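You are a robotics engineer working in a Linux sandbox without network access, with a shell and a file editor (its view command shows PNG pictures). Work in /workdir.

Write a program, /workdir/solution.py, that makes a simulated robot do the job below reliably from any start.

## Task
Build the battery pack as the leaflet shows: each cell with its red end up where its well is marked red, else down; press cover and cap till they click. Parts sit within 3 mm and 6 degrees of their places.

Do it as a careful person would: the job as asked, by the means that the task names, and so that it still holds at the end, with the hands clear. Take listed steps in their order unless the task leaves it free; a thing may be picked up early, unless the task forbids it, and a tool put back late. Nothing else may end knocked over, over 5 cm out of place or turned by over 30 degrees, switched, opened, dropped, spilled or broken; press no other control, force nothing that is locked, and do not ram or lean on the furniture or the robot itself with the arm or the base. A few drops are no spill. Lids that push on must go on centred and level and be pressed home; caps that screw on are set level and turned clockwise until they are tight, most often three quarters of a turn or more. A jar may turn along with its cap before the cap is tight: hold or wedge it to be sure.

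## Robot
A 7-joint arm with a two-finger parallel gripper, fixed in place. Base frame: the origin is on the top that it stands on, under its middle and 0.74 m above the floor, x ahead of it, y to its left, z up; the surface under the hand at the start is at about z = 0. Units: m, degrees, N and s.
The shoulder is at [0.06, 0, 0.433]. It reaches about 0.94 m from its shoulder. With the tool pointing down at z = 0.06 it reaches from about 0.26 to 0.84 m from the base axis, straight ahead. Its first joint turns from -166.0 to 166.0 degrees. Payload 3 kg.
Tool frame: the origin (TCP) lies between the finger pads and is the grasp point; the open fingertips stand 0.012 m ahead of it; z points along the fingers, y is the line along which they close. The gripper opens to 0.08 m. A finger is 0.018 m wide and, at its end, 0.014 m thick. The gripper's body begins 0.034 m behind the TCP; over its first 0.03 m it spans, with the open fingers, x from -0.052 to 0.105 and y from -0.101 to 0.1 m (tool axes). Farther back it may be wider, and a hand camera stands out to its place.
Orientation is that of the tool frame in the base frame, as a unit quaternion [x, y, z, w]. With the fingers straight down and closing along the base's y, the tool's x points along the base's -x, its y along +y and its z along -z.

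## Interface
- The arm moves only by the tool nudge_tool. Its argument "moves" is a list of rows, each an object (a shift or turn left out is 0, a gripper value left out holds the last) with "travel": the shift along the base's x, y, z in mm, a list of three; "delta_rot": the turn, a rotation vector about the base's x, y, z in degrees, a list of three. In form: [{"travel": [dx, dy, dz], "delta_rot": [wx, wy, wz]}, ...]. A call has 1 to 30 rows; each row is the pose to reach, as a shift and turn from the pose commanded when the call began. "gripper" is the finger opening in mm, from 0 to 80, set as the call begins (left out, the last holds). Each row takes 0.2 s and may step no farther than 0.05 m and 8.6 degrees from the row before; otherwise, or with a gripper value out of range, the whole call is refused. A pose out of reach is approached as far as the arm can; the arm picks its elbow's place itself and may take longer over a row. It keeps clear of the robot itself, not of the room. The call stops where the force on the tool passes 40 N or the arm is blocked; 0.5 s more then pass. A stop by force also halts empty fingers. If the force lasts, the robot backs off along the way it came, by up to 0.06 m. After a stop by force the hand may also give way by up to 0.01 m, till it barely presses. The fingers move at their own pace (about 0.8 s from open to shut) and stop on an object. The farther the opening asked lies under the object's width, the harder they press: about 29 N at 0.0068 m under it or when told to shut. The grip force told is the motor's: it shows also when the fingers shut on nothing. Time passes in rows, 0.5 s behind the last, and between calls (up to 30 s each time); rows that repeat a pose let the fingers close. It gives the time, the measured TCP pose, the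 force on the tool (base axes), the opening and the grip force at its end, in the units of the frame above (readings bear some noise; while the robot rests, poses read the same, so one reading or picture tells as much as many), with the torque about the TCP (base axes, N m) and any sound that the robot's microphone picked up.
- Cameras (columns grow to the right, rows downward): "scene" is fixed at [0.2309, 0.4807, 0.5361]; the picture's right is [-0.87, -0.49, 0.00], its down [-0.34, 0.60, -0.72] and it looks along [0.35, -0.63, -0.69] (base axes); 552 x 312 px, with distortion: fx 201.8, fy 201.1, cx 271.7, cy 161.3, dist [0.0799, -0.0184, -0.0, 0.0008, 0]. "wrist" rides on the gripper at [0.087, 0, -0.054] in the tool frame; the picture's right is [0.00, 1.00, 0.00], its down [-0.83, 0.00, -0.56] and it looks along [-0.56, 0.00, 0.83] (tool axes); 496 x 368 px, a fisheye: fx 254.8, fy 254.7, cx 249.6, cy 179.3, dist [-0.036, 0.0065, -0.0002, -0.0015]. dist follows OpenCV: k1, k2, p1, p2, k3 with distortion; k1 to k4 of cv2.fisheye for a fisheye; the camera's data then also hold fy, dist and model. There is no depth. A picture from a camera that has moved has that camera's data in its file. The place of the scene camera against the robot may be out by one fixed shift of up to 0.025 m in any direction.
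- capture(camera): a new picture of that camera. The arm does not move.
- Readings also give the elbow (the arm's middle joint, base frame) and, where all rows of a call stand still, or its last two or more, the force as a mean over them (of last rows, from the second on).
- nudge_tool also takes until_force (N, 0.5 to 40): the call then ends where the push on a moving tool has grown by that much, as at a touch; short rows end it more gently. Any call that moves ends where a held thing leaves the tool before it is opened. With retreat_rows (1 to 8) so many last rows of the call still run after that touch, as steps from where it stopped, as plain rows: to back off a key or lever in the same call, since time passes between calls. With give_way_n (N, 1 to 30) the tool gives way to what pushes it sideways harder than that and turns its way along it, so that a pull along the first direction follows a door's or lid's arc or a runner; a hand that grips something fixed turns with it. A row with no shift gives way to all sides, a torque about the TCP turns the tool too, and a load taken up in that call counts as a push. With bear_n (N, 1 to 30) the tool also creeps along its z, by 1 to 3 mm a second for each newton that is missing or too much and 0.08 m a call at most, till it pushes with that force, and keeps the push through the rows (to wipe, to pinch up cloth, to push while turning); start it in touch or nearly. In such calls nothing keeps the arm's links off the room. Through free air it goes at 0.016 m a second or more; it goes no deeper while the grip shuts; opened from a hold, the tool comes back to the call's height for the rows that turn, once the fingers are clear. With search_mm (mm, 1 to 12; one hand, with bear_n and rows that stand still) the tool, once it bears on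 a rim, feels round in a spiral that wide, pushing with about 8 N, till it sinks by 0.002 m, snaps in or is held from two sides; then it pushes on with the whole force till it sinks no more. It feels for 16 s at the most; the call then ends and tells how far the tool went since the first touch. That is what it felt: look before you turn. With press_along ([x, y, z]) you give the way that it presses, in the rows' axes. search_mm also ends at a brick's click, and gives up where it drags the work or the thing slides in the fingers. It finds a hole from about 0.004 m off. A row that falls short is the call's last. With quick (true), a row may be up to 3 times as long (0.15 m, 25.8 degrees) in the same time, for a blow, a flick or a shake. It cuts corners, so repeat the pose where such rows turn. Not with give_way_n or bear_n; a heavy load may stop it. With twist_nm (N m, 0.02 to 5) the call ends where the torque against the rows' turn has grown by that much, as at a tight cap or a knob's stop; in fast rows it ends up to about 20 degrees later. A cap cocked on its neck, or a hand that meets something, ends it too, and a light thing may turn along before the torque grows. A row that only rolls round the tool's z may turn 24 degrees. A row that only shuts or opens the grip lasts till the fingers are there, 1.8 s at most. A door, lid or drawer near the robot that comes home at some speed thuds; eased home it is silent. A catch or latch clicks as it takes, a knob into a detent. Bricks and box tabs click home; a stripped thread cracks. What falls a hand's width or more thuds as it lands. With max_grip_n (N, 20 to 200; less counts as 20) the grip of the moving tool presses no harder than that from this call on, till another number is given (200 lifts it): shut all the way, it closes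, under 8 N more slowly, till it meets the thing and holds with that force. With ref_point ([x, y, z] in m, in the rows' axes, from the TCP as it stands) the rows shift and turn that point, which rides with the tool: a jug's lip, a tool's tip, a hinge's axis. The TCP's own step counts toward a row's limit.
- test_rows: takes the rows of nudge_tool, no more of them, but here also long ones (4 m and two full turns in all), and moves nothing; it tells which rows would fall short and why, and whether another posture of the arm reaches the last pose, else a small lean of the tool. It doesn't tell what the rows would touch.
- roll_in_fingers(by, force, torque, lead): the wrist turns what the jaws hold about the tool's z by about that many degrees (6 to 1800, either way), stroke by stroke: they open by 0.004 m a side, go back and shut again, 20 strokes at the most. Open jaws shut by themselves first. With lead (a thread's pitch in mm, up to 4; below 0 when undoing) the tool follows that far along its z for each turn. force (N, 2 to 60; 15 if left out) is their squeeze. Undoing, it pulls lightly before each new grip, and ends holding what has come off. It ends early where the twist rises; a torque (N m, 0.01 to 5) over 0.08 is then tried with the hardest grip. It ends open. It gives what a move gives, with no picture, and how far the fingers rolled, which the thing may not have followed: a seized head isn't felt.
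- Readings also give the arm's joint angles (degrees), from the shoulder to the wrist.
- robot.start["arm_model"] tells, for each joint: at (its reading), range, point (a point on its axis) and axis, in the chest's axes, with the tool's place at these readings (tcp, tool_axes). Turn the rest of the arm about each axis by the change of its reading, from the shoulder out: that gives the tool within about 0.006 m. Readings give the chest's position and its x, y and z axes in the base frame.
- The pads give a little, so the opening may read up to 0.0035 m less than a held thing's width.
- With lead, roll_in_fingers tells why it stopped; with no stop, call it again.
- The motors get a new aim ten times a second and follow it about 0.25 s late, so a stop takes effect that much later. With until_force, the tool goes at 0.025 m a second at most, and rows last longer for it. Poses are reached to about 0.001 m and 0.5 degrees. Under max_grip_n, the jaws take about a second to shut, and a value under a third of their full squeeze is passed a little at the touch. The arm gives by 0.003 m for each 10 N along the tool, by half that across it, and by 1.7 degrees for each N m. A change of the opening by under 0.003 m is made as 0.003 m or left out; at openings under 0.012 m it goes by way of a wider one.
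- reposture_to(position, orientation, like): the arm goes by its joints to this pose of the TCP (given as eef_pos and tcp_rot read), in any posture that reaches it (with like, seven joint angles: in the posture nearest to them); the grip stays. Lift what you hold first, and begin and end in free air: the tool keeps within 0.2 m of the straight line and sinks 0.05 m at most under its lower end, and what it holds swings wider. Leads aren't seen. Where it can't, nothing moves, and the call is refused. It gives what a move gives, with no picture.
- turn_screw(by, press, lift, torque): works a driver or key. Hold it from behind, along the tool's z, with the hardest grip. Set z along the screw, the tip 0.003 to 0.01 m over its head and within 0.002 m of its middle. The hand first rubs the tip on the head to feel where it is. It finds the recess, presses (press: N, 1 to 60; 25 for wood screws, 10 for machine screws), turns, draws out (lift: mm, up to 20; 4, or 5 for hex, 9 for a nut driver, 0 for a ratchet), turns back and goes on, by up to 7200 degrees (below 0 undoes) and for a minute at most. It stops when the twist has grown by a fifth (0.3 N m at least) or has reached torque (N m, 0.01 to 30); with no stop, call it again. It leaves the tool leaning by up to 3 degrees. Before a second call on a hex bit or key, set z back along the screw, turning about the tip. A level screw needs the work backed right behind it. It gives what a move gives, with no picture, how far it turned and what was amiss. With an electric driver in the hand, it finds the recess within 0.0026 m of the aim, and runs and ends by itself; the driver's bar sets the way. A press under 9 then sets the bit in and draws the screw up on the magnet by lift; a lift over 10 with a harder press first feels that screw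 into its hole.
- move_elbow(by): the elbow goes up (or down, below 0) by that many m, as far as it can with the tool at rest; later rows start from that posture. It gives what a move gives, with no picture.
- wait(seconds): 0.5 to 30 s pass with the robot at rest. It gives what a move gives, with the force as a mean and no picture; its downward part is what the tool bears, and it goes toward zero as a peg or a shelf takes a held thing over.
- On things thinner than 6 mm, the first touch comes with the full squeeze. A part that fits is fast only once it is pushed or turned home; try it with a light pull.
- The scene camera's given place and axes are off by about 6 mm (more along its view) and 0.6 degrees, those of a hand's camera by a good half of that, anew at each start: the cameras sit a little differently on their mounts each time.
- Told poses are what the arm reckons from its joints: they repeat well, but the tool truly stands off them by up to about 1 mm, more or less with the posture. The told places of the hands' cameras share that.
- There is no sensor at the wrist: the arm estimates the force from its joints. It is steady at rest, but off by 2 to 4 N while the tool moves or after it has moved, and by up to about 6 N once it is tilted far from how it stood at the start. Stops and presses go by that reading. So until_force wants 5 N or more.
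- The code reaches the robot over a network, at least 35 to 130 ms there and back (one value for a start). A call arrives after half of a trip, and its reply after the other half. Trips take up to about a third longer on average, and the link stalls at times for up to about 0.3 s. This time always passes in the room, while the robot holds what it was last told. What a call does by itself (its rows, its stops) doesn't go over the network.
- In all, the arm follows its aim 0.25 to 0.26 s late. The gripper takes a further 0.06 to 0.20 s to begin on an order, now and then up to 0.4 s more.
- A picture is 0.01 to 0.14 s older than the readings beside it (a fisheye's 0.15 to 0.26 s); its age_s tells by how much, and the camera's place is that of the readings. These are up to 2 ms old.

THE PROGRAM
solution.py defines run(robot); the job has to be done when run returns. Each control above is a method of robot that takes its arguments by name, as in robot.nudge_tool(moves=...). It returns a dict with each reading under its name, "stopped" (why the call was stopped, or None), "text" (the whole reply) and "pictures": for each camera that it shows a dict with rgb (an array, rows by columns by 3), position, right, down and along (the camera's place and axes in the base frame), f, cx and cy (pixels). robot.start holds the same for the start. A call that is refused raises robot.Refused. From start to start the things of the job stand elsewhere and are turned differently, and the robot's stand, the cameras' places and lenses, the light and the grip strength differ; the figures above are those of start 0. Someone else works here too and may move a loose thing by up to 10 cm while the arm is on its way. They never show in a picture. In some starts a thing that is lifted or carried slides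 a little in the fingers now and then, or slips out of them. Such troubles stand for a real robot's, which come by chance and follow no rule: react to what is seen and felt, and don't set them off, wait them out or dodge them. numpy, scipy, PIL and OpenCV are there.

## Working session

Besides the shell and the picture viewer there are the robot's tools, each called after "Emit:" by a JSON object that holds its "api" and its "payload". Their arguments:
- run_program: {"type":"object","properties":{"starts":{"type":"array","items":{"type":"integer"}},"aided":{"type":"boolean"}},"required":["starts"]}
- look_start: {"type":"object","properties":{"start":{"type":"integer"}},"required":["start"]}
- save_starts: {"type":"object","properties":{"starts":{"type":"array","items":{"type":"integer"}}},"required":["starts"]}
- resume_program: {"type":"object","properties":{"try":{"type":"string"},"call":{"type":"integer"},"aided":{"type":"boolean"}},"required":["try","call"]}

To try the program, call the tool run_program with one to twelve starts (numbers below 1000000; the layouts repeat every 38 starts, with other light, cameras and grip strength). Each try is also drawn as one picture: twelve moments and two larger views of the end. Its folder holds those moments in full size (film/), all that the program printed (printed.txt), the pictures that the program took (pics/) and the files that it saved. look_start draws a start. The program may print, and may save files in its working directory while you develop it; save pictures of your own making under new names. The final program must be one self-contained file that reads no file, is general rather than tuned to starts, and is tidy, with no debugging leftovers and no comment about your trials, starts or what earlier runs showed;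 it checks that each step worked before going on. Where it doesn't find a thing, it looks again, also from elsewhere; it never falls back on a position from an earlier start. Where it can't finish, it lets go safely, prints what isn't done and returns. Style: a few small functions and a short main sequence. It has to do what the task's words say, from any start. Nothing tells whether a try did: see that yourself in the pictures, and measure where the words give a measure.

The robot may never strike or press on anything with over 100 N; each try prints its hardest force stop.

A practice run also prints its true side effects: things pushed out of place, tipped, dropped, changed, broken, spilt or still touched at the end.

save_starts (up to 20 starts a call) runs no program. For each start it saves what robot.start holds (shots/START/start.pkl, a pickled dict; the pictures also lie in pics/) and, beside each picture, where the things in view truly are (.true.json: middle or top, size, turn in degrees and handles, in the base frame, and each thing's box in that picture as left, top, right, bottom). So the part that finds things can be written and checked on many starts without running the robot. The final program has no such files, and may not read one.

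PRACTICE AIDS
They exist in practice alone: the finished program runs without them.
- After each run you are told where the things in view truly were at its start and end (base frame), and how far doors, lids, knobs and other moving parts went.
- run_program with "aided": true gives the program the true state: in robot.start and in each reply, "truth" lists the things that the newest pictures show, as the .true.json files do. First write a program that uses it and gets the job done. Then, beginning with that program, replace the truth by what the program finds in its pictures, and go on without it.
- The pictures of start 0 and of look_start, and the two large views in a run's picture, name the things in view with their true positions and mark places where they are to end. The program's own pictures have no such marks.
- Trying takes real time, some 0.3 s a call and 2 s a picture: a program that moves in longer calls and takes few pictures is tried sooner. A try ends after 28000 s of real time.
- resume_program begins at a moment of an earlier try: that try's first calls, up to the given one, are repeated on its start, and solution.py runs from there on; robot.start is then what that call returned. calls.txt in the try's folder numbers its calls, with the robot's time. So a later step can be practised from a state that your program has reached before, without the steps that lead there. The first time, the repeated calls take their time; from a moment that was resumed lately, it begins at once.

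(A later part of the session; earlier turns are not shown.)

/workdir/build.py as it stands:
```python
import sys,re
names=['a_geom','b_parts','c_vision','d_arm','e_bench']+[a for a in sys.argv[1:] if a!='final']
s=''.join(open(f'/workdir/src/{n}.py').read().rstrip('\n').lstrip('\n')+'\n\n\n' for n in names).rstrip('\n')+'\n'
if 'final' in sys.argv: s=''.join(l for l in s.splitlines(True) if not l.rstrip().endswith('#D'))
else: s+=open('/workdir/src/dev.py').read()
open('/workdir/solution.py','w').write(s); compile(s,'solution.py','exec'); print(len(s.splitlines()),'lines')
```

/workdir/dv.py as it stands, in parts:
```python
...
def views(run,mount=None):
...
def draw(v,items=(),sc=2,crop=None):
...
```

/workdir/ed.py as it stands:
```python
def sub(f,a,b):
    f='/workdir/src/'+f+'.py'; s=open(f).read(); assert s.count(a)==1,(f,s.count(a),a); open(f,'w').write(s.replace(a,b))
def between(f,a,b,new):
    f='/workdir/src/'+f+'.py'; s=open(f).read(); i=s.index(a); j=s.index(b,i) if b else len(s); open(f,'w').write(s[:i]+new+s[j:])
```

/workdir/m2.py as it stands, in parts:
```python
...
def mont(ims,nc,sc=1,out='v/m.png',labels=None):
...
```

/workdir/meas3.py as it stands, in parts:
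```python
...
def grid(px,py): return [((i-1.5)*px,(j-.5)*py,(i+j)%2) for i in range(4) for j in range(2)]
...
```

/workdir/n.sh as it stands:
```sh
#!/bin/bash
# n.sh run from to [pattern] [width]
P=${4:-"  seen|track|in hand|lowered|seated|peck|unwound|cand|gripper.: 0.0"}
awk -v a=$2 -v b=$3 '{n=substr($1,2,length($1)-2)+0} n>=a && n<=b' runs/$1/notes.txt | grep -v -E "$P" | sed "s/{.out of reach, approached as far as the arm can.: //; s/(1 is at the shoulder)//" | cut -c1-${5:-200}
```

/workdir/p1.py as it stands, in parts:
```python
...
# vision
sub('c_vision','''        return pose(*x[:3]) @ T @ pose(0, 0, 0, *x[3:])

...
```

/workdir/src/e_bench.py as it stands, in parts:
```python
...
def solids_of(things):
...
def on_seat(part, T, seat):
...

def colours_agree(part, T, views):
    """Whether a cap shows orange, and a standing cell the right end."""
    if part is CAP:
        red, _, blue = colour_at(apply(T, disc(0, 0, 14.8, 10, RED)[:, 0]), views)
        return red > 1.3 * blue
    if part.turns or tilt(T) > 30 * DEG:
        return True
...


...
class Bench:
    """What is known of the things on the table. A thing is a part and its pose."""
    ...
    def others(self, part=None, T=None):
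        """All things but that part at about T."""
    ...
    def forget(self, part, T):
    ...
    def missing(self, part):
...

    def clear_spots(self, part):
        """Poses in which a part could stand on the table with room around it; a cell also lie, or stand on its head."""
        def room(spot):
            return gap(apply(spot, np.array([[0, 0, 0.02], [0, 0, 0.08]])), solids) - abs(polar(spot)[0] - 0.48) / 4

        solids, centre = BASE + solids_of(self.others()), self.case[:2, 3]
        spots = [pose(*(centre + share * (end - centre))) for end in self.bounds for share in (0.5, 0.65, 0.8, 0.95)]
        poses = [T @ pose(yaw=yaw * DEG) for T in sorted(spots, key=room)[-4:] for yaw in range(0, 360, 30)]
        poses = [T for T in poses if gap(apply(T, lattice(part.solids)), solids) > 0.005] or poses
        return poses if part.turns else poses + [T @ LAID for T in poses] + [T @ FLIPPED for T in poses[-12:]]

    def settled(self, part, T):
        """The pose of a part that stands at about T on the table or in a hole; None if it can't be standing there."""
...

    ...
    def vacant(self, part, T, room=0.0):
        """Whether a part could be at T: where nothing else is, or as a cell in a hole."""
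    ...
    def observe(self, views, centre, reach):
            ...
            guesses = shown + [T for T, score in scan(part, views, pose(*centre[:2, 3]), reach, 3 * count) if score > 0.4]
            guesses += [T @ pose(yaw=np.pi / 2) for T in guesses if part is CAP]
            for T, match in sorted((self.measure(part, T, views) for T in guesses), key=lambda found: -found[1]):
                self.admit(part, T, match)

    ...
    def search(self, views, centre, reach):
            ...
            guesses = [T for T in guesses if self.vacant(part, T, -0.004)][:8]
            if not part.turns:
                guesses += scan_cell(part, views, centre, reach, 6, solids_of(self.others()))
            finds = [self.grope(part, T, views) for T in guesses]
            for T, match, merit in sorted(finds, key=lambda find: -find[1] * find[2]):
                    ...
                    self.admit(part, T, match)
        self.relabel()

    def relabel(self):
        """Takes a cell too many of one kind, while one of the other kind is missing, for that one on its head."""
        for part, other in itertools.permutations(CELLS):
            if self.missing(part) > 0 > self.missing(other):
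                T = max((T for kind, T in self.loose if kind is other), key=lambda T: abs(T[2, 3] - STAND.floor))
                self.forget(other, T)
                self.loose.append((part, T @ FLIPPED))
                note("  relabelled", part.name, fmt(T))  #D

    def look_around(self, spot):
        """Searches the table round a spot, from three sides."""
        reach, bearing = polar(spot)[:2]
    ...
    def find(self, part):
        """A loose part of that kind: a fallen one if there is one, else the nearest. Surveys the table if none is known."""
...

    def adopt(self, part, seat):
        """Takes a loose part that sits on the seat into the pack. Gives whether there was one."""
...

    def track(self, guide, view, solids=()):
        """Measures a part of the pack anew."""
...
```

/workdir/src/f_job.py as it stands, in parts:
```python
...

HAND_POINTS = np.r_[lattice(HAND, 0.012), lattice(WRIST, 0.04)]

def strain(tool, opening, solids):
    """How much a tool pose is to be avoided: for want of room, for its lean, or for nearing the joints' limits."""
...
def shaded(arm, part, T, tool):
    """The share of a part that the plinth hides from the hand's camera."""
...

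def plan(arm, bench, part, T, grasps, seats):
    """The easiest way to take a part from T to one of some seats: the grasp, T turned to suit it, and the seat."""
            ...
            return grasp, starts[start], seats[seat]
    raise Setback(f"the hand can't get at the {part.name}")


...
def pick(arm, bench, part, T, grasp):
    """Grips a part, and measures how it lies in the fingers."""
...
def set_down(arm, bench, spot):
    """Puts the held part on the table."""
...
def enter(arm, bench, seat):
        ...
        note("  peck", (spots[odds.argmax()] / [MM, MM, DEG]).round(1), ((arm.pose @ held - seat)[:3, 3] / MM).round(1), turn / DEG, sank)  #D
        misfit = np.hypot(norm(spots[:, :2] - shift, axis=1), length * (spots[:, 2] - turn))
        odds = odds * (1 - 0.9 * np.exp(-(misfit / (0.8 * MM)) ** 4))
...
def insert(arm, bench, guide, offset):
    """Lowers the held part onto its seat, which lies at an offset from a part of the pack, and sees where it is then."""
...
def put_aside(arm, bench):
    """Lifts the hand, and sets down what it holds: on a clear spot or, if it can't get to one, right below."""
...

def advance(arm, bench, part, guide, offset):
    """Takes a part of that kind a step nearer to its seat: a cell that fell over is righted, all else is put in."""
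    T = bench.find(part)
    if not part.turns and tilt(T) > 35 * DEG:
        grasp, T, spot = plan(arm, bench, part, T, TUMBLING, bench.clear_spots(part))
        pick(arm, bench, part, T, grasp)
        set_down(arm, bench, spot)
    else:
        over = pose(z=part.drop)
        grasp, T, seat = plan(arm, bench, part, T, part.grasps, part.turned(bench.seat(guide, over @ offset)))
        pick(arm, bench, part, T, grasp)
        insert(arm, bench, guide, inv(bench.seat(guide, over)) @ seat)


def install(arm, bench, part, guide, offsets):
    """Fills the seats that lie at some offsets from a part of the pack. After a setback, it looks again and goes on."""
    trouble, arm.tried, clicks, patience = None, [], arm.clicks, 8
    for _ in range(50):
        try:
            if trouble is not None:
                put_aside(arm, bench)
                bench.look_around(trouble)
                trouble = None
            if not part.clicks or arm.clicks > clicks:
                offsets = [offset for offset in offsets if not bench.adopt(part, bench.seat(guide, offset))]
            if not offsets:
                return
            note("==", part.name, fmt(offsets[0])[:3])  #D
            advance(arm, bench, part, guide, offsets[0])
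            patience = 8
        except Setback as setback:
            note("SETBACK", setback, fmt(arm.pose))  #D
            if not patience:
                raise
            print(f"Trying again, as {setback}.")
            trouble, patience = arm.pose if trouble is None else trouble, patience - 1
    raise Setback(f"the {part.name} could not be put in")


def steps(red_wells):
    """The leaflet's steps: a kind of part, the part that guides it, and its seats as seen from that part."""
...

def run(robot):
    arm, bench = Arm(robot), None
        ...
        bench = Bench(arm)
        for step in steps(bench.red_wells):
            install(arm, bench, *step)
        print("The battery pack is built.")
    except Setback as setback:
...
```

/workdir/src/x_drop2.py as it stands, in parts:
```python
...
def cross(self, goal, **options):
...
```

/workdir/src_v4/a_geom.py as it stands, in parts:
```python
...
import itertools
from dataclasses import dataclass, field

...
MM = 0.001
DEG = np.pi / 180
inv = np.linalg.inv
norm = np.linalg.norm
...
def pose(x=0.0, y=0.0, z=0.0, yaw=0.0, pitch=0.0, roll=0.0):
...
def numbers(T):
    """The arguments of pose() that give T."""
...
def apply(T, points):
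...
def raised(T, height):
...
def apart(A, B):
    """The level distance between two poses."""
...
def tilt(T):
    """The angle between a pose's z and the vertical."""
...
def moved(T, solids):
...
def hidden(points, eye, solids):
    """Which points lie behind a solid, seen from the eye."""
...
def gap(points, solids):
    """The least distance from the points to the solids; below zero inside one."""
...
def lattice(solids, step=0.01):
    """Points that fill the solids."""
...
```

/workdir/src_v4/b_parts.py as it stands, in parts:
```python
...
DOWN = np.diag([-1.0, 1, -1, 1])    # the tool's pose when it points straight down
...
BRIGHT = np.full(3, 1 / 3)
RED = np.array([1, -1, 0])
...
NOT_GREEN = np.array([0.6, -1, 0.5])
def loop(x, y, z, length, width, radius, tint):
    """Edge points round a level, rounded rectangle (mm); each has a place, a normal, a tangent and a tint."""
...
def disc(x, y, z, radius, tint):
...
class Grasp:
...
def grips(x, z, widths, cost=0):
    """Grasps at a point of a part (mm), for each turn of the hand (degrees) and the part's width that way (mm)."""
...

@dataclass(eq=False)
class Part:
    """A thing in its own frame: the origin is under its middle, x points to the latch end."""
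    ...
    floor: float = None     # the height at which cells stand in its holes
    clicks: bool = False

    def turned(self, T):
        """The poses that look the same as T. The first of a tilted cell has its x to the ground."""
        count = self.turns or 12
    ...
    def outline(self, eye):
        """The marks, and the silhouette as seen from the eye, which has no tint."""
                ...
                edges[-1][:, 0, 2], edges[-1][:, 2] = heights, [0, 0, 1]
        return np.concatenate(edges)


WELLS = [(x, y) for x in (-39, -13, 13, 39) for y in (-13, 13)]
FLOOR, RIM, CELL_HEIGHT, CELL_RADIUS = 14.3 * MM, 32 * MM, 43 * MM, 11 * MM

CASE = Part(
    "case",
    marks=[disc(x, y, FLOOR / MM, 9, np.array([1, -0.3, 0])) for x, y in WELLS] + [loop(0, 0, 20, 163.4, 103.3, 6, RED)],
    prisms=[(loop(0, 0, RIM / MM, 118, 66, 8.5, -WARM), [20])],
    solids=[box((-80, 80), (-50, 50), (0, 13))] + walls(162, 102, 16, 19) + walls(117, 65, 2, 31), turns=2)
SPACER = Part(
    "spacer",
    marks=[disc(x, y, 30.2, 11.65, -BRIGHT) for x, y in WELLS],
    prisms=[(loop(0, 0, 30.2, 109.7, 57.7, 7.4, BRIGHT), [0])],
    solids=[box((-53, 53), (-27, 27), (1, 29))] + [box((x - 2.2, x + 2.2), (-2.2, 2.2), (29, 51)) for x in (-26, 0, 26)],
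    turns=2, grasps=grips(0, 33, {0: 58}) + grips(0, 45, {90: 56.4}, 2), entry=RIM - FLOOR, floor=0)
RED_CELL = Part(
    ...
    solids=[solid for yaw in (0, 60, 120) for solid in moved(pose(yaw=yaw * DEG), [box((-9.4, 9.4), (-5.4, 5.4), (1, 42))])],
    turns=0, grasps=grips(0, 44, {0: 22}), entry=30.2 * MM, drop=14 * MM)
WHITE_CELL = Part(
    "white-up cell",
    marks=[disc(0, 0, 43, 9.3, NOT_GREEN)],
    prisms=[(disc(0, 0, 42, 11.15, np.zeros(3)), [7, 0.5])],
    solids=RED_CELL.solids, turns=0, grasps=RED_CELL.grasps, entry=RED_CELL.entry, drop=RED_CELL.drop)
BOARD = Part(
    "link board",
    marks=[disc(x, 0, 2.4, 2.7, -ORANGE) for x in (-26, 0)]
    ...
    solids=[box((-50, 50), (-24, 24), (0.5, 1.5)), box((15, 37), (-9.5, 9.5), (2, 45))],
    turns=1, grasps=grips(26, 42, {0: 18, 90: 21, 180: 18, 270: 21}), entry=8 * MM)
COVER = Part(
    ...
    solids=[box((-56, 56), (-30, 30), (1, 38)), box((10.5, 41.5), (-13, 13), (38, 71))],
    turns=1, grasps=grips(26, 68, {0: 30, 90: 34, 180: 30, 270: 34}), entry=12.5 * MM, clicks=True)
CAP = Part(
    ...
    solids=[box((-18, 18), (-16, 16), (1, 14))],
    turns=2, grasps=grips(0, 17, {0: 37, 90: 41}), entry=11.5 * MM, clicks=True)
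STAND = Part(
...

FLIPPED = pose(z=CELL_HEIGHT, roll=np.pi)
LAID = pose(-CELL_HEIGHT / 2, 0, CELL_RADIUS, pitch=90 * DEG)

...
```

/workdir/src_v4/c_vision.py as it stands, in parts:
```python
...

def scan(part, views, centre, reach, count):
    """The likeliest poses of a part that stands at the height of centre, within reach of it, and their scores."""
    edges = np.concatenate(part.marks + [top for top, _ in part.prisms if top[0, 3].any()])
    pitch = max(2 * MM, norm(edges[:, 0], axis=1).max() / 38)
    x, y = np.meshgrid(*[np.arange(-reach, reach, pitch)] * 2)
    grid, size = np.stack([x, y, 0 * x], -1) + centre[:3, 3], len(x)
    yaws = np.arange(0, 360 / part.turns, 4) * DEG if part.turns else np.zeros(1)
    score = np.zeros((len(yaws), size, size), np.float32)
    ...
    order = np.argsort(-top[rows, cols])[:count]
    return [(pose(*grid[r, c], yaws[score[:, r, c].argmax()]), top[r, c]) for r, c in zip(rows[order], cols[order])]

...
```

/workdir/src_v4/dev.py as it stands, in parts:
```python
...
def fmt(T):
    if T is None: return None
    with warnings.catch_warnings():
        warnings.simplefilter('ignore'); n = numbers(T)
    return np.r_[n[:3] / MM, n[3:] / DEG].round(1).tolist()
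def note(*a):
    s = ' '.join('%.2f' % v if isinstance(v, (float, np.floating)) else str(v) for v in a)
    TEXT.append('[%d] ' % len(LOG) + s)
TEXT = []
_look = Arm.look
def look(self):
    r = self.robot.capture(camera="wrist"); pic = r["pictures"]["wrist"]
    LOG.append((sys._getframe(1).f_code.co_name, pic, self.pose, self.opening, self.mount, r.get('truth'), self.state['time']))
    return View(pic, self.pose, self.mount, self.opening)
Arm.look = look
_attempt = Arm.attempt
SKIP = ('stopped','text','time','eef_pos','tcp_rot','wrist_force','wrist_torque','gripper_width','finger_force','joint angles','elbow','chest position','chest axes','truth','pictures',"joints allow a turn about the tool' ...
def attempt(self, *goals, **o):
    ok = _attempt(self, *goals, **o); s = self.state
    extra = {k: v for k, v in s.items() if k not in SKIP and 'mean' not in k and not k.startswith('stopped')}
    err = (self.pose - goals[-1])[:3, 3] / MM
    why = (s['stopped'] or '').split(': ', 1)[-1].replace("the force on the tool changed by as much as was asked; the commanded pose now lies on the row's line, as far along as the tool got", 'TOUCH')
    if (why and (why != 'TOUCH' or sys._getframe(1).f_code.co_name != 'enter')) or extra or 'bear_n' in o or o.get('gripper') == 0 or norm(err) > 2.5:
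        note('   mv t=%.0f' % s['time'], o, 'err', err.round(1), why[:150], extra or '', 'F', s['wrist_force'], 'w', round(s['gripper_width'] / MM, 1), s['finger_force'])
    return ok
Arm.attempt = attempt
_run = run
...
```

View /workdir/v/m.png

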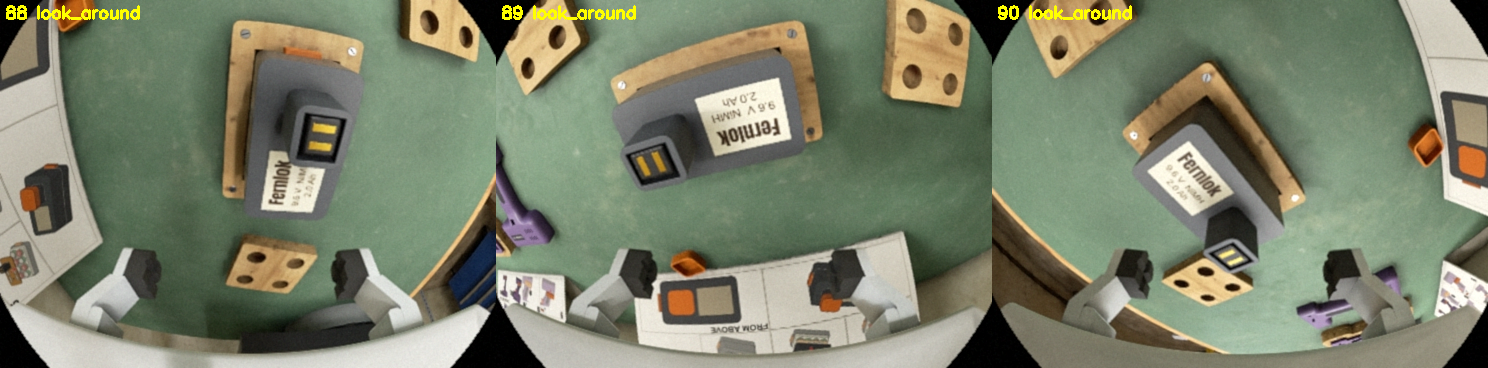

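```bash
cd /workdir; ./n.sh 033_start113 60 200 "zzz|in hand|track|cell stand|peck|unw" 170 | tail -32; python - <<'EOF'
from dv import *
ims=[];lab=[]
for run,tag,k in (('033_start113','look_around',-2),('033_start113','approach',-1),('033_start117','approach',-1),('033_start112','look_around',-2),('033_start114','look_around',-2),('033_start119','approach',-1)):
    V=views(run); i=[j for j,v in enumerate(V) if v.tag==tag][k]; ims.append(draw(V[i],[],1.1)); lab.append(f'{run} {i+1}')
mont(ims,3,labels=lab)
EOF
```

```text
[73]    cand white-up cell [517.2, 111.4, 11.6, -121.9, 86.7, 87.3] 0.67 3.03
[73]   seen white-up cell [517.2, 111.4, 11.6, -121.9, 86.7, 87.3] 0.67
[73] == white-up cell [39.0, 13.0, 0.0]
[73] SETBACK the hand can't get at the white-up cell [529.9, 102.9, 159.9, 127.4, 0.1, 179.7]
[76]   seen white-up cell [517.0, 111.3, 11.6, -121.9, 86.7, 87.3] 0.65
[76] == white-up cell [39.0, 13.0, 0.0]
[76]   plan white-up cell [517.0, 111.3, 11.6, 150.8, 89.8, -0.0] grasp [-5.5, 0.0, 21.5, -90.0, 0.0, 90.0] cost 24.80 0.11 unreached 0 0 twists [-0. 32.]
[77]   seen white-up cell [516.5, 111.6, 11.6, -121.6, 86.7, 87.3] 0.62
[78]   near [516.9, 112.2, 11.6, 151.4, 89.8, -0.0] 0.60
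[78]    mv t=440 {'until_force': 8} err [ 0.2 -0.8 14.6] TOUCH  F [1.6, 0.5, 1.3] w 60.90 0.10
[78] SETBACK the hand met something over the white-up cell [498.3, 121.7, 31.8, -119.1, -0.0, 179.6]
[81]   seen white-up cell [516.5, 111.6, 11.6, -121.8, 86.7, 87.3] 0.62
[81] == white-up cell [39.0, 13.0, 0.0]
[81] SETBACK the hand can't get at the white-up cell [497.9, 121.3, 159.6, 130.3, -0.2, 179.8]
[84]   seen white-up cell [517.0, 111.5, 11.6, -122.3, 86.7, 87.3] 0.61
[84] == white-up cell [39.0, 13.0, 0.0]
[84] SETBACK the hand can't get at the white-up cell [498.0, 121.3, 160.1, 129.9, 0.0, 180.0]
[87]   seen white-up cell [516.9, 111.3, 11.6, -122.0, 86.7, 87.3] 0.62
[87] == white-up cell [39.0, 13.0, 0.0]
[87] SETBACK the hand can't get at the white-up cell [497.4, 120.9, 159.8, 130.1, 0.0, -179.9]
[90]   seen white-up cell [517.1, 111.0, 11.6, -122.3, 86.7, 87.3] 0.61
[90] == white-up cell [39.0, 13.0, 0.0]
[90] SETBACK the hand can't get at the white-up cell [496.7, 120.4, 159.5, 129.8, -0.0, 179.9]
[93]   seen white-up cell [517.0, 111.0, 11.6, -122.0, 86.7, 87.3] 0.64
[93] == white-up cell [39.0, 13.0, 0.0]
[93]   plan white-up cell [517.0, 111.0, 11.6, 150.7, 89.8, 0.0] grasp [-5.5, 0.0, 21.5, -90.0, 0.0, 90.0] cost 24.39 0.11 unreached 0 0 twists [-0. 32.]
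[94]   seen white-up cell [516.8, 111.5, 11.6, -121.8, 86.7, 87.3] 0.67
[94] SETBACK something is in the way of the white-up cell [498.2, 121.4, 98.3, -119.7, -0.1, 179.7]
[97]   seen white-up cell [517.0, 111.4, 11.6, -121.7, 86.7, 87.3] 0.60
[97] == white-up cell [39.0, 13.0, 0.0]
[97] SETBACK the hand can't get at the white-up cell [497.8, 121.3, 160.4, 130.2, 0.0, 179.7]
[97] cpu 174.81
```

View /workdir/v/m.png

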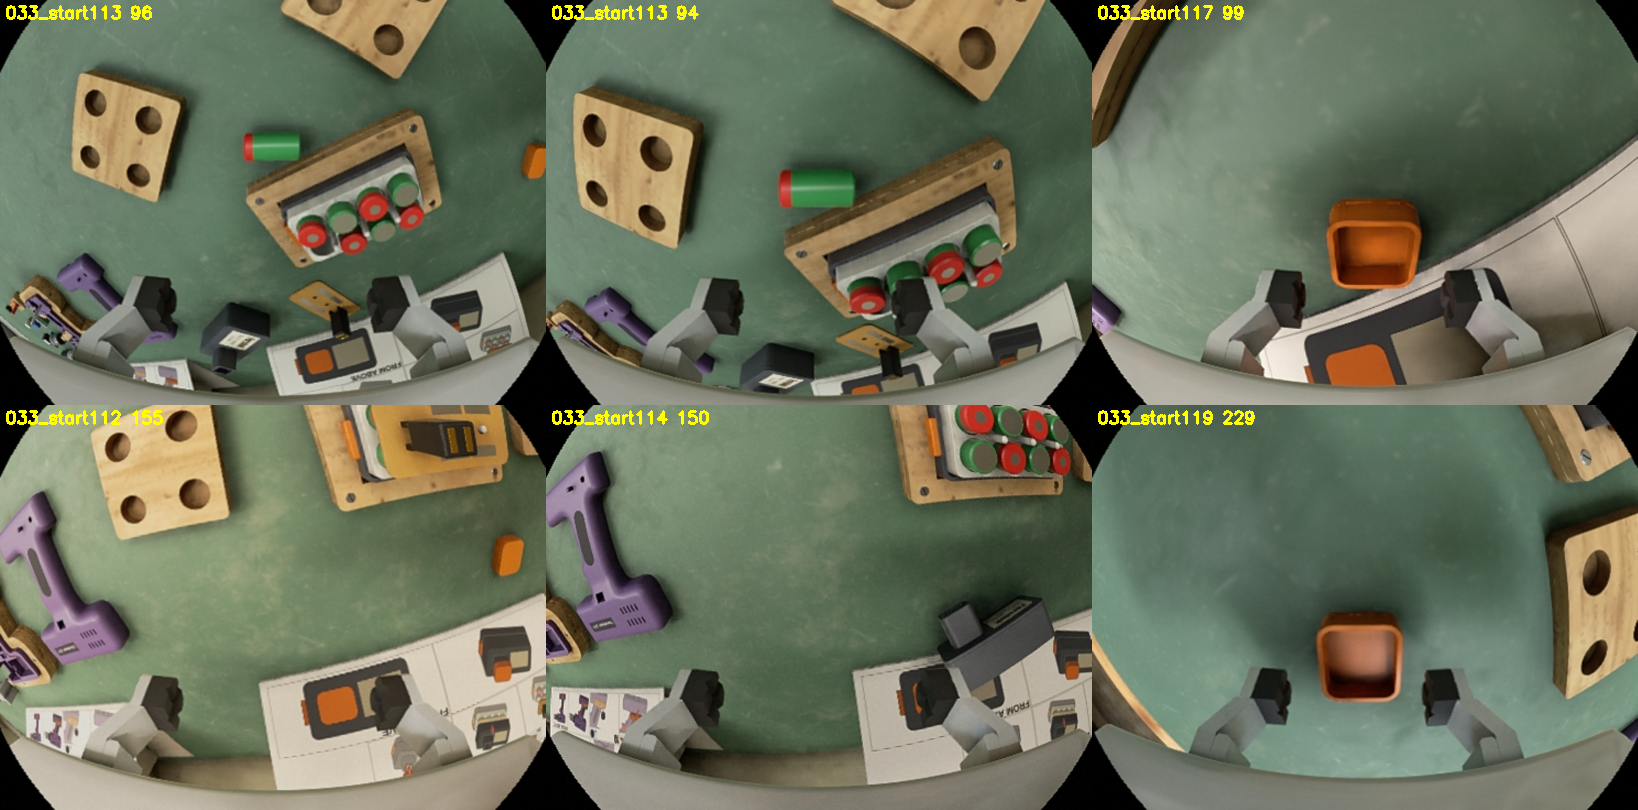

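```bash
cd /workdir; cat > t40.py <<'EOF'
from t22 import *
import glob,dv,collections
dv.QUIET=True
G=collections.defaultdict(list)
FL=pose(z=14.8*MM,roll=np.pi)
RIMP=Part('rim',[loop(0,0,0,35,31,5.1,BRIGHT*0)],[],[],2)
face=np.concatenate([loop(0,0,14.8,41-2*d,37-2*d,max(8-d,1),RED)[:,0] for d in (4,7,10,13)])
for run in sorted(glob.glob('runs/03[23]*')):
    run=run.split('/')[1]; V,b=setup(run)
    for i,v in enumerate(V):
        t=[t for t in (v.truth or []) if 'cap' in t['name']]
        if not t: continue
        t=t[0]
        if abs(t['centre'][2]-.008)>.0015 and not (abs(t['centre'][2]-.1)<.001 and v.tag=='insert'): continue
        T=pose(*t['centre'][:2],0 if t['centre'][2]<.05 else .0925,t['yaw']*DEG)
        d=norm(T[:3,3]-v.camera[:3,3])
        if d>.45 or v.shows(apply(T,face)).mean()<.7: continue
        if t.get('tilt',0)>90 and i%2 and run=='033_start119': continue
        T,m=max((fit(CAP,T@pose(yaw=y),[v],LEVEL) for y in (0,np.pi/2)),key=lambda f:f[1])
        if m<.5: continue
        P=apply(T,face); P=P[v.shows(P)]; c=v.colours(P[None])[0][:,0]
        s=c.std()/c.mean()
        r=fit(RIMP,T@FL,[v],LEVEL/100,(2,2))[1]
        G[t.get('tilt',0)>90, 0 if d<.15 else 1 if d<.25 else 2].append((s,r,run,i+1,t.get('tilt')))
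for k in sorted(G):
    a=np.array([g[:2] for g in G[k]]); print(k,len(a),'spread',np.percentile(a[:,0],[0,2,10,50,90,98,100]).round(3),'rim',np.percentile(a[:,1],[0,2,10,50,90,98,100]).round(2))
print(set(g[4] for k in G for g in G[k]))
EOF
python t40.py
```

```text
(False, 0) 47 spread [0.004 0.004 0.028 0.081 0.179 0.235 0.253] rim [0.   0.   0.   0.01 0.08 0.11 0.12]
(False, 1) 151 spread [0.002 0.003 0.004 0.008 0.055 0.124 0.481] rim [0.   0.   0.   0.   0.02 0.05 0.13]
(False, 2) 430 spread [0.003 0.005 0.008 0.025 0.062 0.222 0.395] rim [0.   0.   0.   0.   0.11 0.27 0.52]
(True, 0) 11 spread [0.216 0.225 0.26  0.372 0.502 0.528 0.535] rim [0.22 0.22 0.23 0.32 0.42 0.49 0.5 ]
(True, 1) 31 spread [0.147 0.18  0.215 0.271 0.321 0.339 0.345] rim [0.32 0.35 0.4  0.61 0.93 0.99 1.  ]
(True, 2) 8 spread [0.185 0.2   0.259 0.343 0.368 0.37  0.371] rim [0.43 0.47 0.6  0.99 1.   1.   1.  ]
{0, 180}
```

```bash
cd /workdir; cat > t41.py <<'EOF'
from t22 import *
import glob,dv,collections
dv.QUIET=True
FL=pose(z=14.8*MM,roll=np.pi); S=[]
for run in ('033_start116','033_start117','033_start119'):
    V,b=setup(run)
    for i,v in enumerate(V):
        t=[t for t in (v.truth or []) if 'cap' in t['name']]
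        if not t or t[0].get('tilt',0)<90 or t[0]['centre'][2]>.01 or v.tag not in('approach',): continue
        t=t[0]; T=pose(*t['centre'][:2],0,t['yaw']*DEG)
        T,m=max((fit(CAP,T@pose(yaw=y),[v],LEVEL) for y in (0,np.pi/2)),key=lambda f:f[1])
        if m>.6: S.append((v,T@FL))
print(len(S))
for tint in (BRIGHT*0,-BRIGHT):
  for w in (2,2.4,2.8,3.2,3.6):
    P=Part('rim',[loop(0,0,0,41-2*w,37-2*w,8.1-w,tint)],[],[],2)
    r=[fit(P,T,[v],LEVEL/100,(2,2))[1] for v,T in S]; print(w,tint[0],np.percentile(r,[0,10,50,90]).round(2))
v,T=S[1]; P=Part('rim',[loop(0,0,0,41-2*2.4,37-2*2.4,8.1-2.4,BRIGHT*0)],CAP.prisms,CAP.solids,2)
u=v.pixels(apply(inv(v.camera),T[:3,3])); ims=[draw(v,it,4,(u[0]-75,u[1]-75,u[0]+75,u[1]+75)) for it in ([],[(P,T)])]; mont(ims,2)
EOF
python t41.py
```

```text
16
2 0.0 [0.09 0.18 0.36 0.45]
2.4 0.0 [0.68 0.74 0.94 1.  ]
2.8 0.0 [0.56 0.6  0.8  1.  ]
3.2 0.0 [0.05 0.1  0.27 0.61]
3.6 0.0 [0.   0.01 0.06 0.27]
2 -0.3333333333333333 [0.13 0.2  0.38 0.45]
2.4 -0.3333333333333333 [0.74 0.77 0.96 1.  ]
2.8 -0.3333333333333333 [0.53 0.58 0.8  1.  ]
3.2 -0.3333333333333333 [0.02 0.09 0.27 0.56]
3.6 -0.3333333333333333 [0.   0.   0.05 0.25]
```

View /workdir/v/m.png

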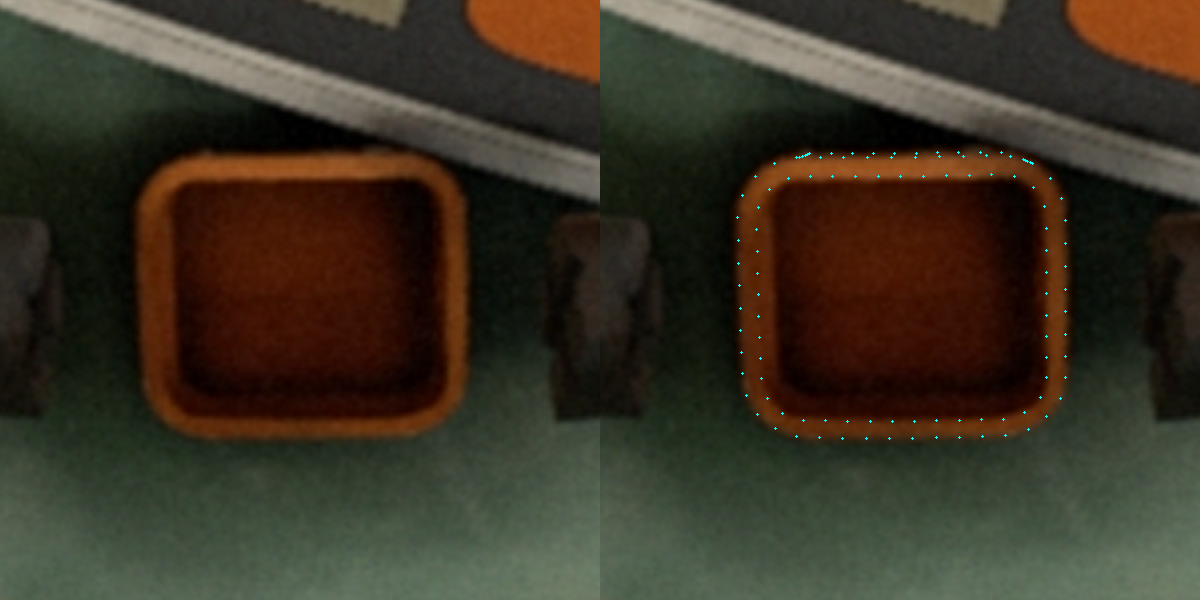

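```bash
cd /workdir; python - <<'EOF'
from ed import *
# ---- parts
sub('b_parts','''@dataclass(eq=False)
class Part:''','''def slants(x, y, z, turn, leans, width):
    """Grasps at a point of a part (mm) that lean from its top towards -x, or turned from there (degrees)."""
    return [Grasp(pose(x * MM, y * MM, z * MM, turn * DEG, -lean * DEG) @ pose(yaw=yaw) @ DOWN, width * MM)
            for lean in leans for yaw in (0, np.pi)]


def lying(height, pitch=0, roll=0):
    """A part's pose on the table, with its origin at a height (mm)."""
    return pose(z=height * MM, pitch=pitch * DEG, roll=roll * DEG)


@dataclass(eq=False)
class Part:''')
sub('b_parts','''    clicks: bool = False
''','''    clicks: bool = False
    rests: list = field(default_factory=list)       # the poses in which it may lie when it has fallen over
    tumbling: list = field(default_factory=list)    # the grasps that serve to stand it up again, by way of those
''')
sub('b_parts','''        return np.concatenate(edges)

''','''        return np.concatenate(edges)

    def skyline(self, rest=None):
        """The level edges that show from above, of the part upright or in a pose of rest."""
        if rest is None:
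            return np.concatenate(self.marks + [top for top, _ in self.prisms if top[0, 3].any()])
        eye, solids = np.array([0, 0, 9.0]), moved(rest, self.solids)
        point, _, along, _ = self.outline(apply(inv(rest), eye)).transpose(1, 0, 2)
        point, across = apply(rest, point), np.cross([0, 0, 1], along @ rest[:3, :3].T)
        across /= norm(across, axis=1)[:, None] + 1e-9
        left, right = (hidden(point + 0.006 * way - [0, 0, 0.1], eye, solids) for way in (-across, across))
        point[:, 2] = np.round(point[:, 2] / 0.008) * 0.008
        edges = np.stack([point, across * (1.0 * left - right)[:, None], across, 0 * point + NOT_GREEN], 1)
        return edges[(left != right) & ~hidden(point + [0, 0, 0.005], eye, solids)]

''')
sub('b_parts','''entry=RIM - FLOOR, floor=0)''','''entry=RIM - FLOOR, floor=0,
    rests=[lying(28.8, roll=-90)], tumbling=slants(0, 0, 47, 90, (40, 50, 70, 90), 56.4))''')
sub('b_parts','''    turns=0, grasps=grips(0, 44, {0: 22}), entry=30.2 * MM, drop=14 * MM)''','''    turns=0, grasps=grips(0, 44, {0: 22}), entry=30.2 * MM, drop=14 * MM, rests=[lying(11, 90), lying(43, 180)],
    tumbling=slants(-5.5, 0, 36, 0, (40, 60), 22) + slants(-5.5, 0, 7, 0, (120, 140), 22)
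    + slants(-5.5, 0, 21.5, 0, (70, 90, 110), 22) + slants(0, 0, -1, 0, (180,), 22)
    + [Grasp(pose(-5.5 * MM, 0, 21.5 * MM, pitch=-90 * DEG) @ pose(yaw=yaw * DEG) @ DOWN, 43 * MM) for yaw in (90, 270)])''')
between('b_parts','WHITE_CELL = Part(','BOARD = Part(','''WHITE_CELL = replace(
    RED_CELL, name="white-up cell",
    marks=[disc(0, 0, 43, 9.3, NOT_GREEN)],
    prisms=[(disc(0, 0, 42, 11.15, np.zeros(3)), [7, 0.5])])
''')
sub('a_geom','import dataclass, field','import dataclass, field, replace')
sub('b_parts','''entry=8 * MM)''','''entry=8 * MM,
    rests=[lying(height, roll=side * roll) for side in (-1, 1) for height, roll in ((24.4, 110.5), (11, 25))],
    tumbling=[grasp for side in (-1, 1) for grasp in slants(26, -8 * side, 36, 90 * side, (60, 70, 90), 21)])''')
sub('b_parts','''entry=12.5 * MM, clicks=True)''','''entry=12.5 * MM, clicks=True,
    rests=[lying(33, roll=-90), lying(33, roll=90)],
    tumbling=[grasp for side in (-1, 1) for grasp in slants(26, -5 * side, 64, 90 * side, (40, 55, 70, 90), 34)])''')
sub('b_parts','''entry=11.5 * MM, clicks=True)''','''entry=11.5 * MM, clicks=True,
    rests=[lying(20.5, 90), lying(18.5, roll=-90), lying(14.8, 180)],
    tumbling=[grasp for x, y, turn, width in ((-13, 0, 0, 37), (0, -11, 90, 41)) for grasp in
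              slants(x, y, 17, turn, (50,), width) + slants(x, y, -2.2, turn, (130,), width)
              + slants(x, y, 7.4, turn, (90,), width) + slants(0, 0, -2.2, turn, (150, 180), width)])
HOLLOW = Part("hollow of the cap", marks=[loop(0, 0, 0, 35.9, 31.9, 5.5, -BRIGHT)], prisms=[], solids=[], turns=2)''')
between('b_parts','\nFLIPPED = pose(',None,'')
# ---- vision
between('c_vision','def scan(part','    pitch = max','''def scan(part, views, centre, reach, count, rest=None):
    """The likeliest poses of a part that stands or rests at the height of centre, within reach of it; with scores."""
    edges, turns, rest = part.skyline(rest), *((part.turns, pose()) if rest is None else (1, rest))
''')
sub('c_vision','np.arange(0, 360 / part.turns, 4) * DEG if part.turns else','np.arange(0, 360 / turns, 4) * DEG if turns else')
sub('c_vision','''    return [(pose(*grid[r, c], yaws[score[:, r, c].argmax()]), top[r, c]) for r, c in zip(rows[order], cols[order])]''',
'''    return [(pose(*grid[r, c], yaws[score[:, r, c].argmax()]) @ rest, top[r, c])
            for r, c in zip(rows[order], cols[order])]''')
# ---- bench
between('e_bench','def colours_agree','    if part.turns or tilt(T) > 30','''def turned_over(part, T):
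    """The pose of a cell or cap that fills the same room as at T, but the other way up."""
    return T @ part.rests[-1]


def hollow_agrees(T, views):
    """Whether the views that face the underside of a cap at T show its hollow, and the others don't."""
    votes = 0
    for view in views:
        eye = apply(inv(T), view.camera[:3, 3])
        _, match = fit(HOLLOW, turned_over(CAP, T) if eye[2] > 0 else T, [view], LEVEL / 100, (2, 2))
        votes += (0.45 - match) * eye[2] / norm(eye) ** 3 * view.shows(apply(T, lattice(CAP.solids))).mean() ** 2
    return votes > 0


def colours_agree(part, T, views):
    """Whether a cap shows orange and the right face, and a standing cell the right end."""
    if part is CAP:
        red, _, blue = colour_at(apply(T, disc(0, 0, 7.4, 6, RED)[:, 0]), views)
        return red > 1.3 * blue and hollow_agrees(T, views)
''')
between('e_bench','    def clear_spots','    def settled','''    def clear_spots(self, part):
        """Poses in which a part could stand or rest on the table with room around it."""
        def room(spot):
            return gap(apply(spot, np.array([[0, 0, 0.02], [0, 0, 0.08]])), solids) - abs(polar(spot)[0] - 0.48) / 4

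        solids, centre = BASE + solids_of(self.others()), self.case[:2, 3]
        spots = [pose(*(centre + share * (end - centre))) for end in self.bounds for share in (0.5, 0.65, 0.8, 0.95)]
        poses = [T @ pose(yaw=yaw * DEG) @ rest
                 for T in sorted(spots, key=room)[-4:] for yaw in range(0, 360, 30) for rest in [pose()] + part.rests]
        return [T for T in poses if gap(apply(T, lattice(part.solids)), solids) > 0.005] or poses

''')
sub('e_bench','''            guesses += [T @ pose(yaw=np.pi / 2) for T in guesses if part is CAP]
''','''            if part is CAP:
                guesses += [T @ pose(yaw=np.pi / 2) for T in guesses]
                guesses += [turned_over(CAP, T) for T in guesses]
''')
sub('e_bench','''            if not part.turns:
                guesses += scan_cell(part, views, centre, reach, 6, solids_of(self.others()))
''','''            if part in CELLS:
                guesses += scan_cell(part, views, centre, reach, 6, solids_of(self.others()))
            else:
                guesses += [T for rest in part.rests for T, _ in scan(part, views, pose(*centre[:2, 3]), reach, 4, rest)
                            if self.vacant(part, T, -0.008)]
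            if part is CAP:
                guesses += [turned_over(CAP, T) for T in guesses]
''')
sub('e_bench','''        self.relabel()

''','''        self.relabel()
        self.check_board(views)

    def check_board(self, views):
        """Strikes the link board from the pack if it has been knocked off before the cover was on."""
        (part, T), solids = self.pack[-1], solids_of(self.loose)
        clear = [view for view in views if view.shows(apply(T, lattice(part.solids)), solids).mean() > 0.8]
        if part is BOARD and clear and not self.missing(COVER):
            note("  board check", fit(BOARD, T, clear, LEVEL / 100, (3, 2, 2))[1])  #D
            if fit(BOARD, T, clear, LEVEL / 100, (3, 2, 2))[1] < 0.35:
                self.pack.pop()

''')
sub('e_bench','self.loose.append((part, T @ FLIPPED))','self.loose.append((part, turned_over(part, T)))')
between('e_bench','    def adopt(','    def track(','''    def filled(self, part, seat):
        """Whether the seat is filled. A loose part that sits on it, and has clicked if it must, joins the pack."""
        for kind, T in self.loose:
            T = min(kind.turned(T), key=lambda turned: norm(turned - seat))
            if kind is part and on_seat(part, T, seat) and self.arm.clicks >= part.clicks:
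                self.forget(part, T)
                self.pack.append((part, pose(*T[:2, 3], seat[2, 3], numbers(T)[3])))
                self.arm.clicks, self.arm.tried = 0, []
        return any(kind is part and apart(T, seat) < 0.01 for kind, T in self.pack)

''')
# ---- job
between('f_job','def plan(','    ninf =','''def detours(seats, strains):
    """What it will still take to stand a part up from each seat, given the strain of each grasp at each."""
    tilts = np.array([tilt(seat) for seat in seats])
    cost = np.where(tilts < FALLEN, tilts / (10 * DEG), 60)
    for _ in range(2):
        cost = np.minimum(cost, 6 + (strains + (strains + cost).min(1)[:, None]).min(0))
    return cost


def plan(arm, bench, part, T, grasps, seats):
    """The easiest way to take a part from T to one of some seats: the grasp, T turned to suit it, and the seat.

    Gives None if the hand can't get at the part."""
    def taking(at, grasp):
        tool = at @ grasp.tool
        return (grasp.cost + strain(tool, grasp.width + 0.016, solids) + 4 * shaded(arm, part, at, raised(tool, 0.022))
                + 1.5 * sum(norm(tool - tried) < 0.05 for tried in arm.tried))

    solids, starts = [TABLE] + BASE + solids_of(bench.others(part, T)), part.turned(T)
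    take = np.array([[taking(start, grasp) for start in starts] for grasp in grasps])
    put = np.array([[strain(seat @ grasp.tool, grasp.width + 0.004, solids) for seat in seats] for grasp in grasps])
    take[take > 18 - 4 * sum(apart(T, tried) < 0.035 for tried in arm.tried)] = np.inf
    detour = detours(seats, put)
''')
sub('f_job','''    raise Setback(f"the hand can't get at the {part.name}")
''','''    return None


def draw_out(arm, bench, part, T):
    """Draws a part into the open, with the shut fingers bearing lightly on its top."""
    def room(way):
        worst = min(gap(points + share * way, solids) for share in (0.1, 0.3, 0.6))
        return gap(points + way, solids) + 5 * min(worst, 0) - abs(polar(pose(*crest + way))[0] - 0.48) / 5

    def trouble(tool):
        return max(strain(at, 0, solids + [TABLE]) for at in (tool, pose(*way) @ tool))

    points, solids = lattice(moved(T, part.solids), 0.005), BASE + solids_of(bench.others(part, T))
    crest = points[points[:, 2] > points[:, 2].max() - 0.004].mean(0)
    way = max((0.06 * pose(yaw=yaw * DEG)[:3, 0] for yaw in range(0, 360, 15)), key=room)
    tools = [pose(*crest, yaw * DEG, lean * DEG) @ DOWN @ pose(z=-0.014)
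             for yaw in range(0, 360, 15) for lean in (0, 15, -15, 30, -30, 45)]
    tool = next((tool for tool in sorted(tools, key=trouble)[:12] if arm.reaches(tool, 0.15)), None)
    note("  draw", part.name, fmt(T), (way / MM).round(), tool is not None and (fmt(tool @ DOWN), trouble(tool)))  #D
    if tool is not None and trouble(tool) < 40:
        bench.cross(raised(tool, 0.03), gripper=0)
        arm.move(raised(tool, 0.012), until_force=10)
        arm.attempt(raised(tool, -0.012), until_force=5)
        arm.attempt(*(pose(*way * step / 12) @ arm.aim for step in range(1, 13)), bear_n=5, press_along=[0, 0, -1])
''')
sub('f_job','''HAND_POINTS =''','''FALLEN = 35 * DEG           # a part that tilts more is stood up on the table before it is put in
HAND_POINTS =''')
sub('f_job','''        misfit = np.hypot(''','''        if arm.pose[2, 3] > goal[2, 3] + 0.003:
            break
        misfit = np.hypot(''')
between('f_job','def advance(','def run(','''def advance(arm, bench, part, guide, offset):
    """Takes a part of that kind a step nearer to its seat: one that fell over is righted, all else is put in."""
    T, over = bench.find(part), pose(z=part.drop)
    fallen = tilt(T) > FALLEN
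    seats = bench.clear_spots(part) if fallen else part.turned(bench.seat(guide, over @ offset))
    way = plan(arm, bench, part, T, part.tumbling if fallen else part.grasps, seats)
    if way is None:
        draw_out(arm, bench, part, T)
        raise Setback(f"the hand could not get at the {part.name}")
    grasp, T, seat = way
    pick(arm, bench, part, T, grasp)
    if fallen:
        set_down(arm, bench, seat)
    else:
        insert(arm, bench, guide, inv(bench.seat(guide, over)) @ seat)


def next_step(bench):
    """The leaflet's first open step: a kind of part, the part that guides it, and its seat as seen from that part."""
    wells = {RED_CELL: bench.red_wells, WHITE_CELL: [well for well in WELLS if well not in bench.red_wells]}
    steps = [(SPACER, CASE, [pose(z=FLOOR)]),
             *((cell, SPACER, [pose(x * MM, y * MM) for x, y in wells[cell]]) for cell in CELLS),
             (BOARD, SPACER, [pose(z=CELL_HEIGHT)]),
             (COVER, SPACER, [pose(z=RIM - FLOOR)]),
             (CAP, COVER, [pose(0.026, 0, 0.0605)])]
    for part, guide, offsets in steps:
        empty = [offset for offset in offsets if not bench.filled(part, bench.seat(guide, offset))]
        if empty:
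            return part, guide, empty[0]
    return None


def build(arm, bench):
    """Fills the seats in their order. After a setback, it puts aside what it holds, looks again and goes on."""
    trouble, setbacks = None, 0
    for _ in range(100):
        try:
            if trouble is not None:
                put_aside(arm, bench)
                bench.look_around(trouble)
                trouble = None
            step = next_step(bench)
            if step is None:
                return
            note("==", step[0].name, fmt(step[2])[:3])  #D
            advance(arm, bench, *step)
            setbacks = 0
        except Setback as setback:
            note("SETBACK", setback, fmt(arm.pose))  #D
            trouble, setbacks = arm.pose if trouble is None else trouble, setbacks + 1
            if setbacks > 9:
                raise
            print(f"Trying again, as {setback}.")
    raise Setback("there were too many setbacks")


''')
sub('f_job','''        for step in steps(bench.red_wells):
            install(arm, bench, *step)
''','''        build(arm, bench)
''')
EOF
grep -n "CELL_RADIUS\|FLIPPED\|LAID\|SLANTED\|TUMBLING" src/[a-f]_*.py; grep -n "row 1 steps" -B6 runs/033_start116/notes.txt | cut -c1-220
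```

```text
src/b_parts.py:119:FLOOR, RIM, CELL_HEIGHT, CELL_RADIUS = 14.3 * MM, 32 * MM, 43 * MM, 11 * MM
382-[100]    mv t=550 {'until_force': 6} err [ 3.8  1.2 14.2] TOUCH {'stops so far': '4, the hardest at 46 N'} F [0.5, -0.5, 11.8] w 40.30 38.70
383-[100]   peck [0. 0. 0.] [ 3.8  1.3 20.7] 0.07 False
384-[101]   in hand [-3.4, 0.7, 6.8, 0.0, -14.5, 0.0] 0.63
385-[101]   in hand [-2.1, 0.5, 6.7, -0.1, -22.5, -1.3] 0.51
386-[101]   SLID [-3.4, 0.7, 6.8, 0.0, -14.5, -0.0] 0.48
387-[101]    mv t=550 {} err [ 3.3  1.1 -1.5]  {'stops so far': '4, the hardest at 46 N'} F [3.5, 0.4, 1.1] w 40.30 38.70
388:[101] SETBACK the robot refused: row 1 steps farther than a row can; nothing moved [485.5, 200.0, 129.0, -179.2, -79.1, -178.4]
```

```bash
cd /workdir; python - <<'EOF'
from ed import *
sub('b_parts','FLOOR, RIM, CELL_HEIGHT, CELL_RADIUS = 14.3 * MM, 32 * MM, 43 * MM, 11 * MM','FLOOR, RIM, CELL_HEIGHT = 14.3 * MM, 32 * MM, 43 * MM')
EOF
cat > src/x_fall.py <<'EOF'
import random
RNG = random.Random()
QUEUE = []
KEY = {SPACER: 'spacer', BOARD: 'board', COVER: 'cover', CAP: 'cap'}
def truth_of(arm, part):
    for entry in LOG[::-1]:
        for t in entry[5] or []:
            if KEY.get(part, '?') in t['name']: return t['centre'], t['yaw'], t.get('tilt')
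def next_step(bench):
    if bench.fresh: note('LANDED', bench.fresh.name, truth_of(bench.arm, bench.fresh)); bench.fresh = None
    return (QUEUE[0], CASE, pose(z=0.05)) if QUEUE else None
def insert(arm, bench, guide, offset):
    part = QUEUE.pop(0)
    note('RECOVERED', part.name, truth_of(arm, part)); arm.tried = []
    if not QUEUE or QUEUE[0] is not part:
        return put_aside(arm, bench)
    solids = [TABLE] + BASE + solids_of(bench.others())
    loose = solids_of([(k, T) for k, T in bench.loose if k is not STAND]) + BASE
    for _ in range(3000):
        spot = bench.case @ pose(RNG.uniform(-.22, .22), RNG.uniform(-.16, .2))
        tool = pose(*spot[:2, 3], RNG.uniform(0.1, 0.15), RNG.uniform(0, 7), RNG.uniform(-1, 1), RNG.uniform(-.7, .7)) @ DOWN
        P = apply(tool @ arm.held, lattice(part.solids))
        if tilt(tool @ arm.held) > 35 * DEG and strain(tool, .08, solids) < 4.5 and gap(P, solids) > 0.015 and gap(P * [1, 1, 0.2], loose) > 0.04 and arm.reaches(tool, .2): break
    else: return put_aside(arm, bench)
    bench.cross(tool); arm.move(tool); arm.load = None
    arm.state = arm.robot.nudge_tool(moves=arm.rows([arm.aim] * 3), gripper=80)
    bench.fresh = part
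    note('DROP', part.name, fmt(tool @ arm.held))
    raise Tossed()
class Tossed(Exception): pass
def _run(robot):
    arm = Arm(robot); bench = Bench(arm); bench.fresh = None
    global print
    print = lambda *a: None
    for part, count in PLAN:
        QUEUE[:] = [part] * (count + 1)
        while QUEUE:
            try: build(arm, bench)
            except Tossed:
                spot = arm.pose; put_aside(arm, bench)
                try: bench.look_around(spot)
                except Setback as s: note('SETBACK in look', s)
            except Setback as s:
                note('FAILED', part.name, s, truth_of(arm, part)); QUEUE.clear(); put_aside(arm, bench)
PLAN = [(CAP, 4), (COVER, 3), (BOARD, 3), (SPACER, 3)]
EOF
python build.py f_job x_fall
```

```text
1365 lines
```

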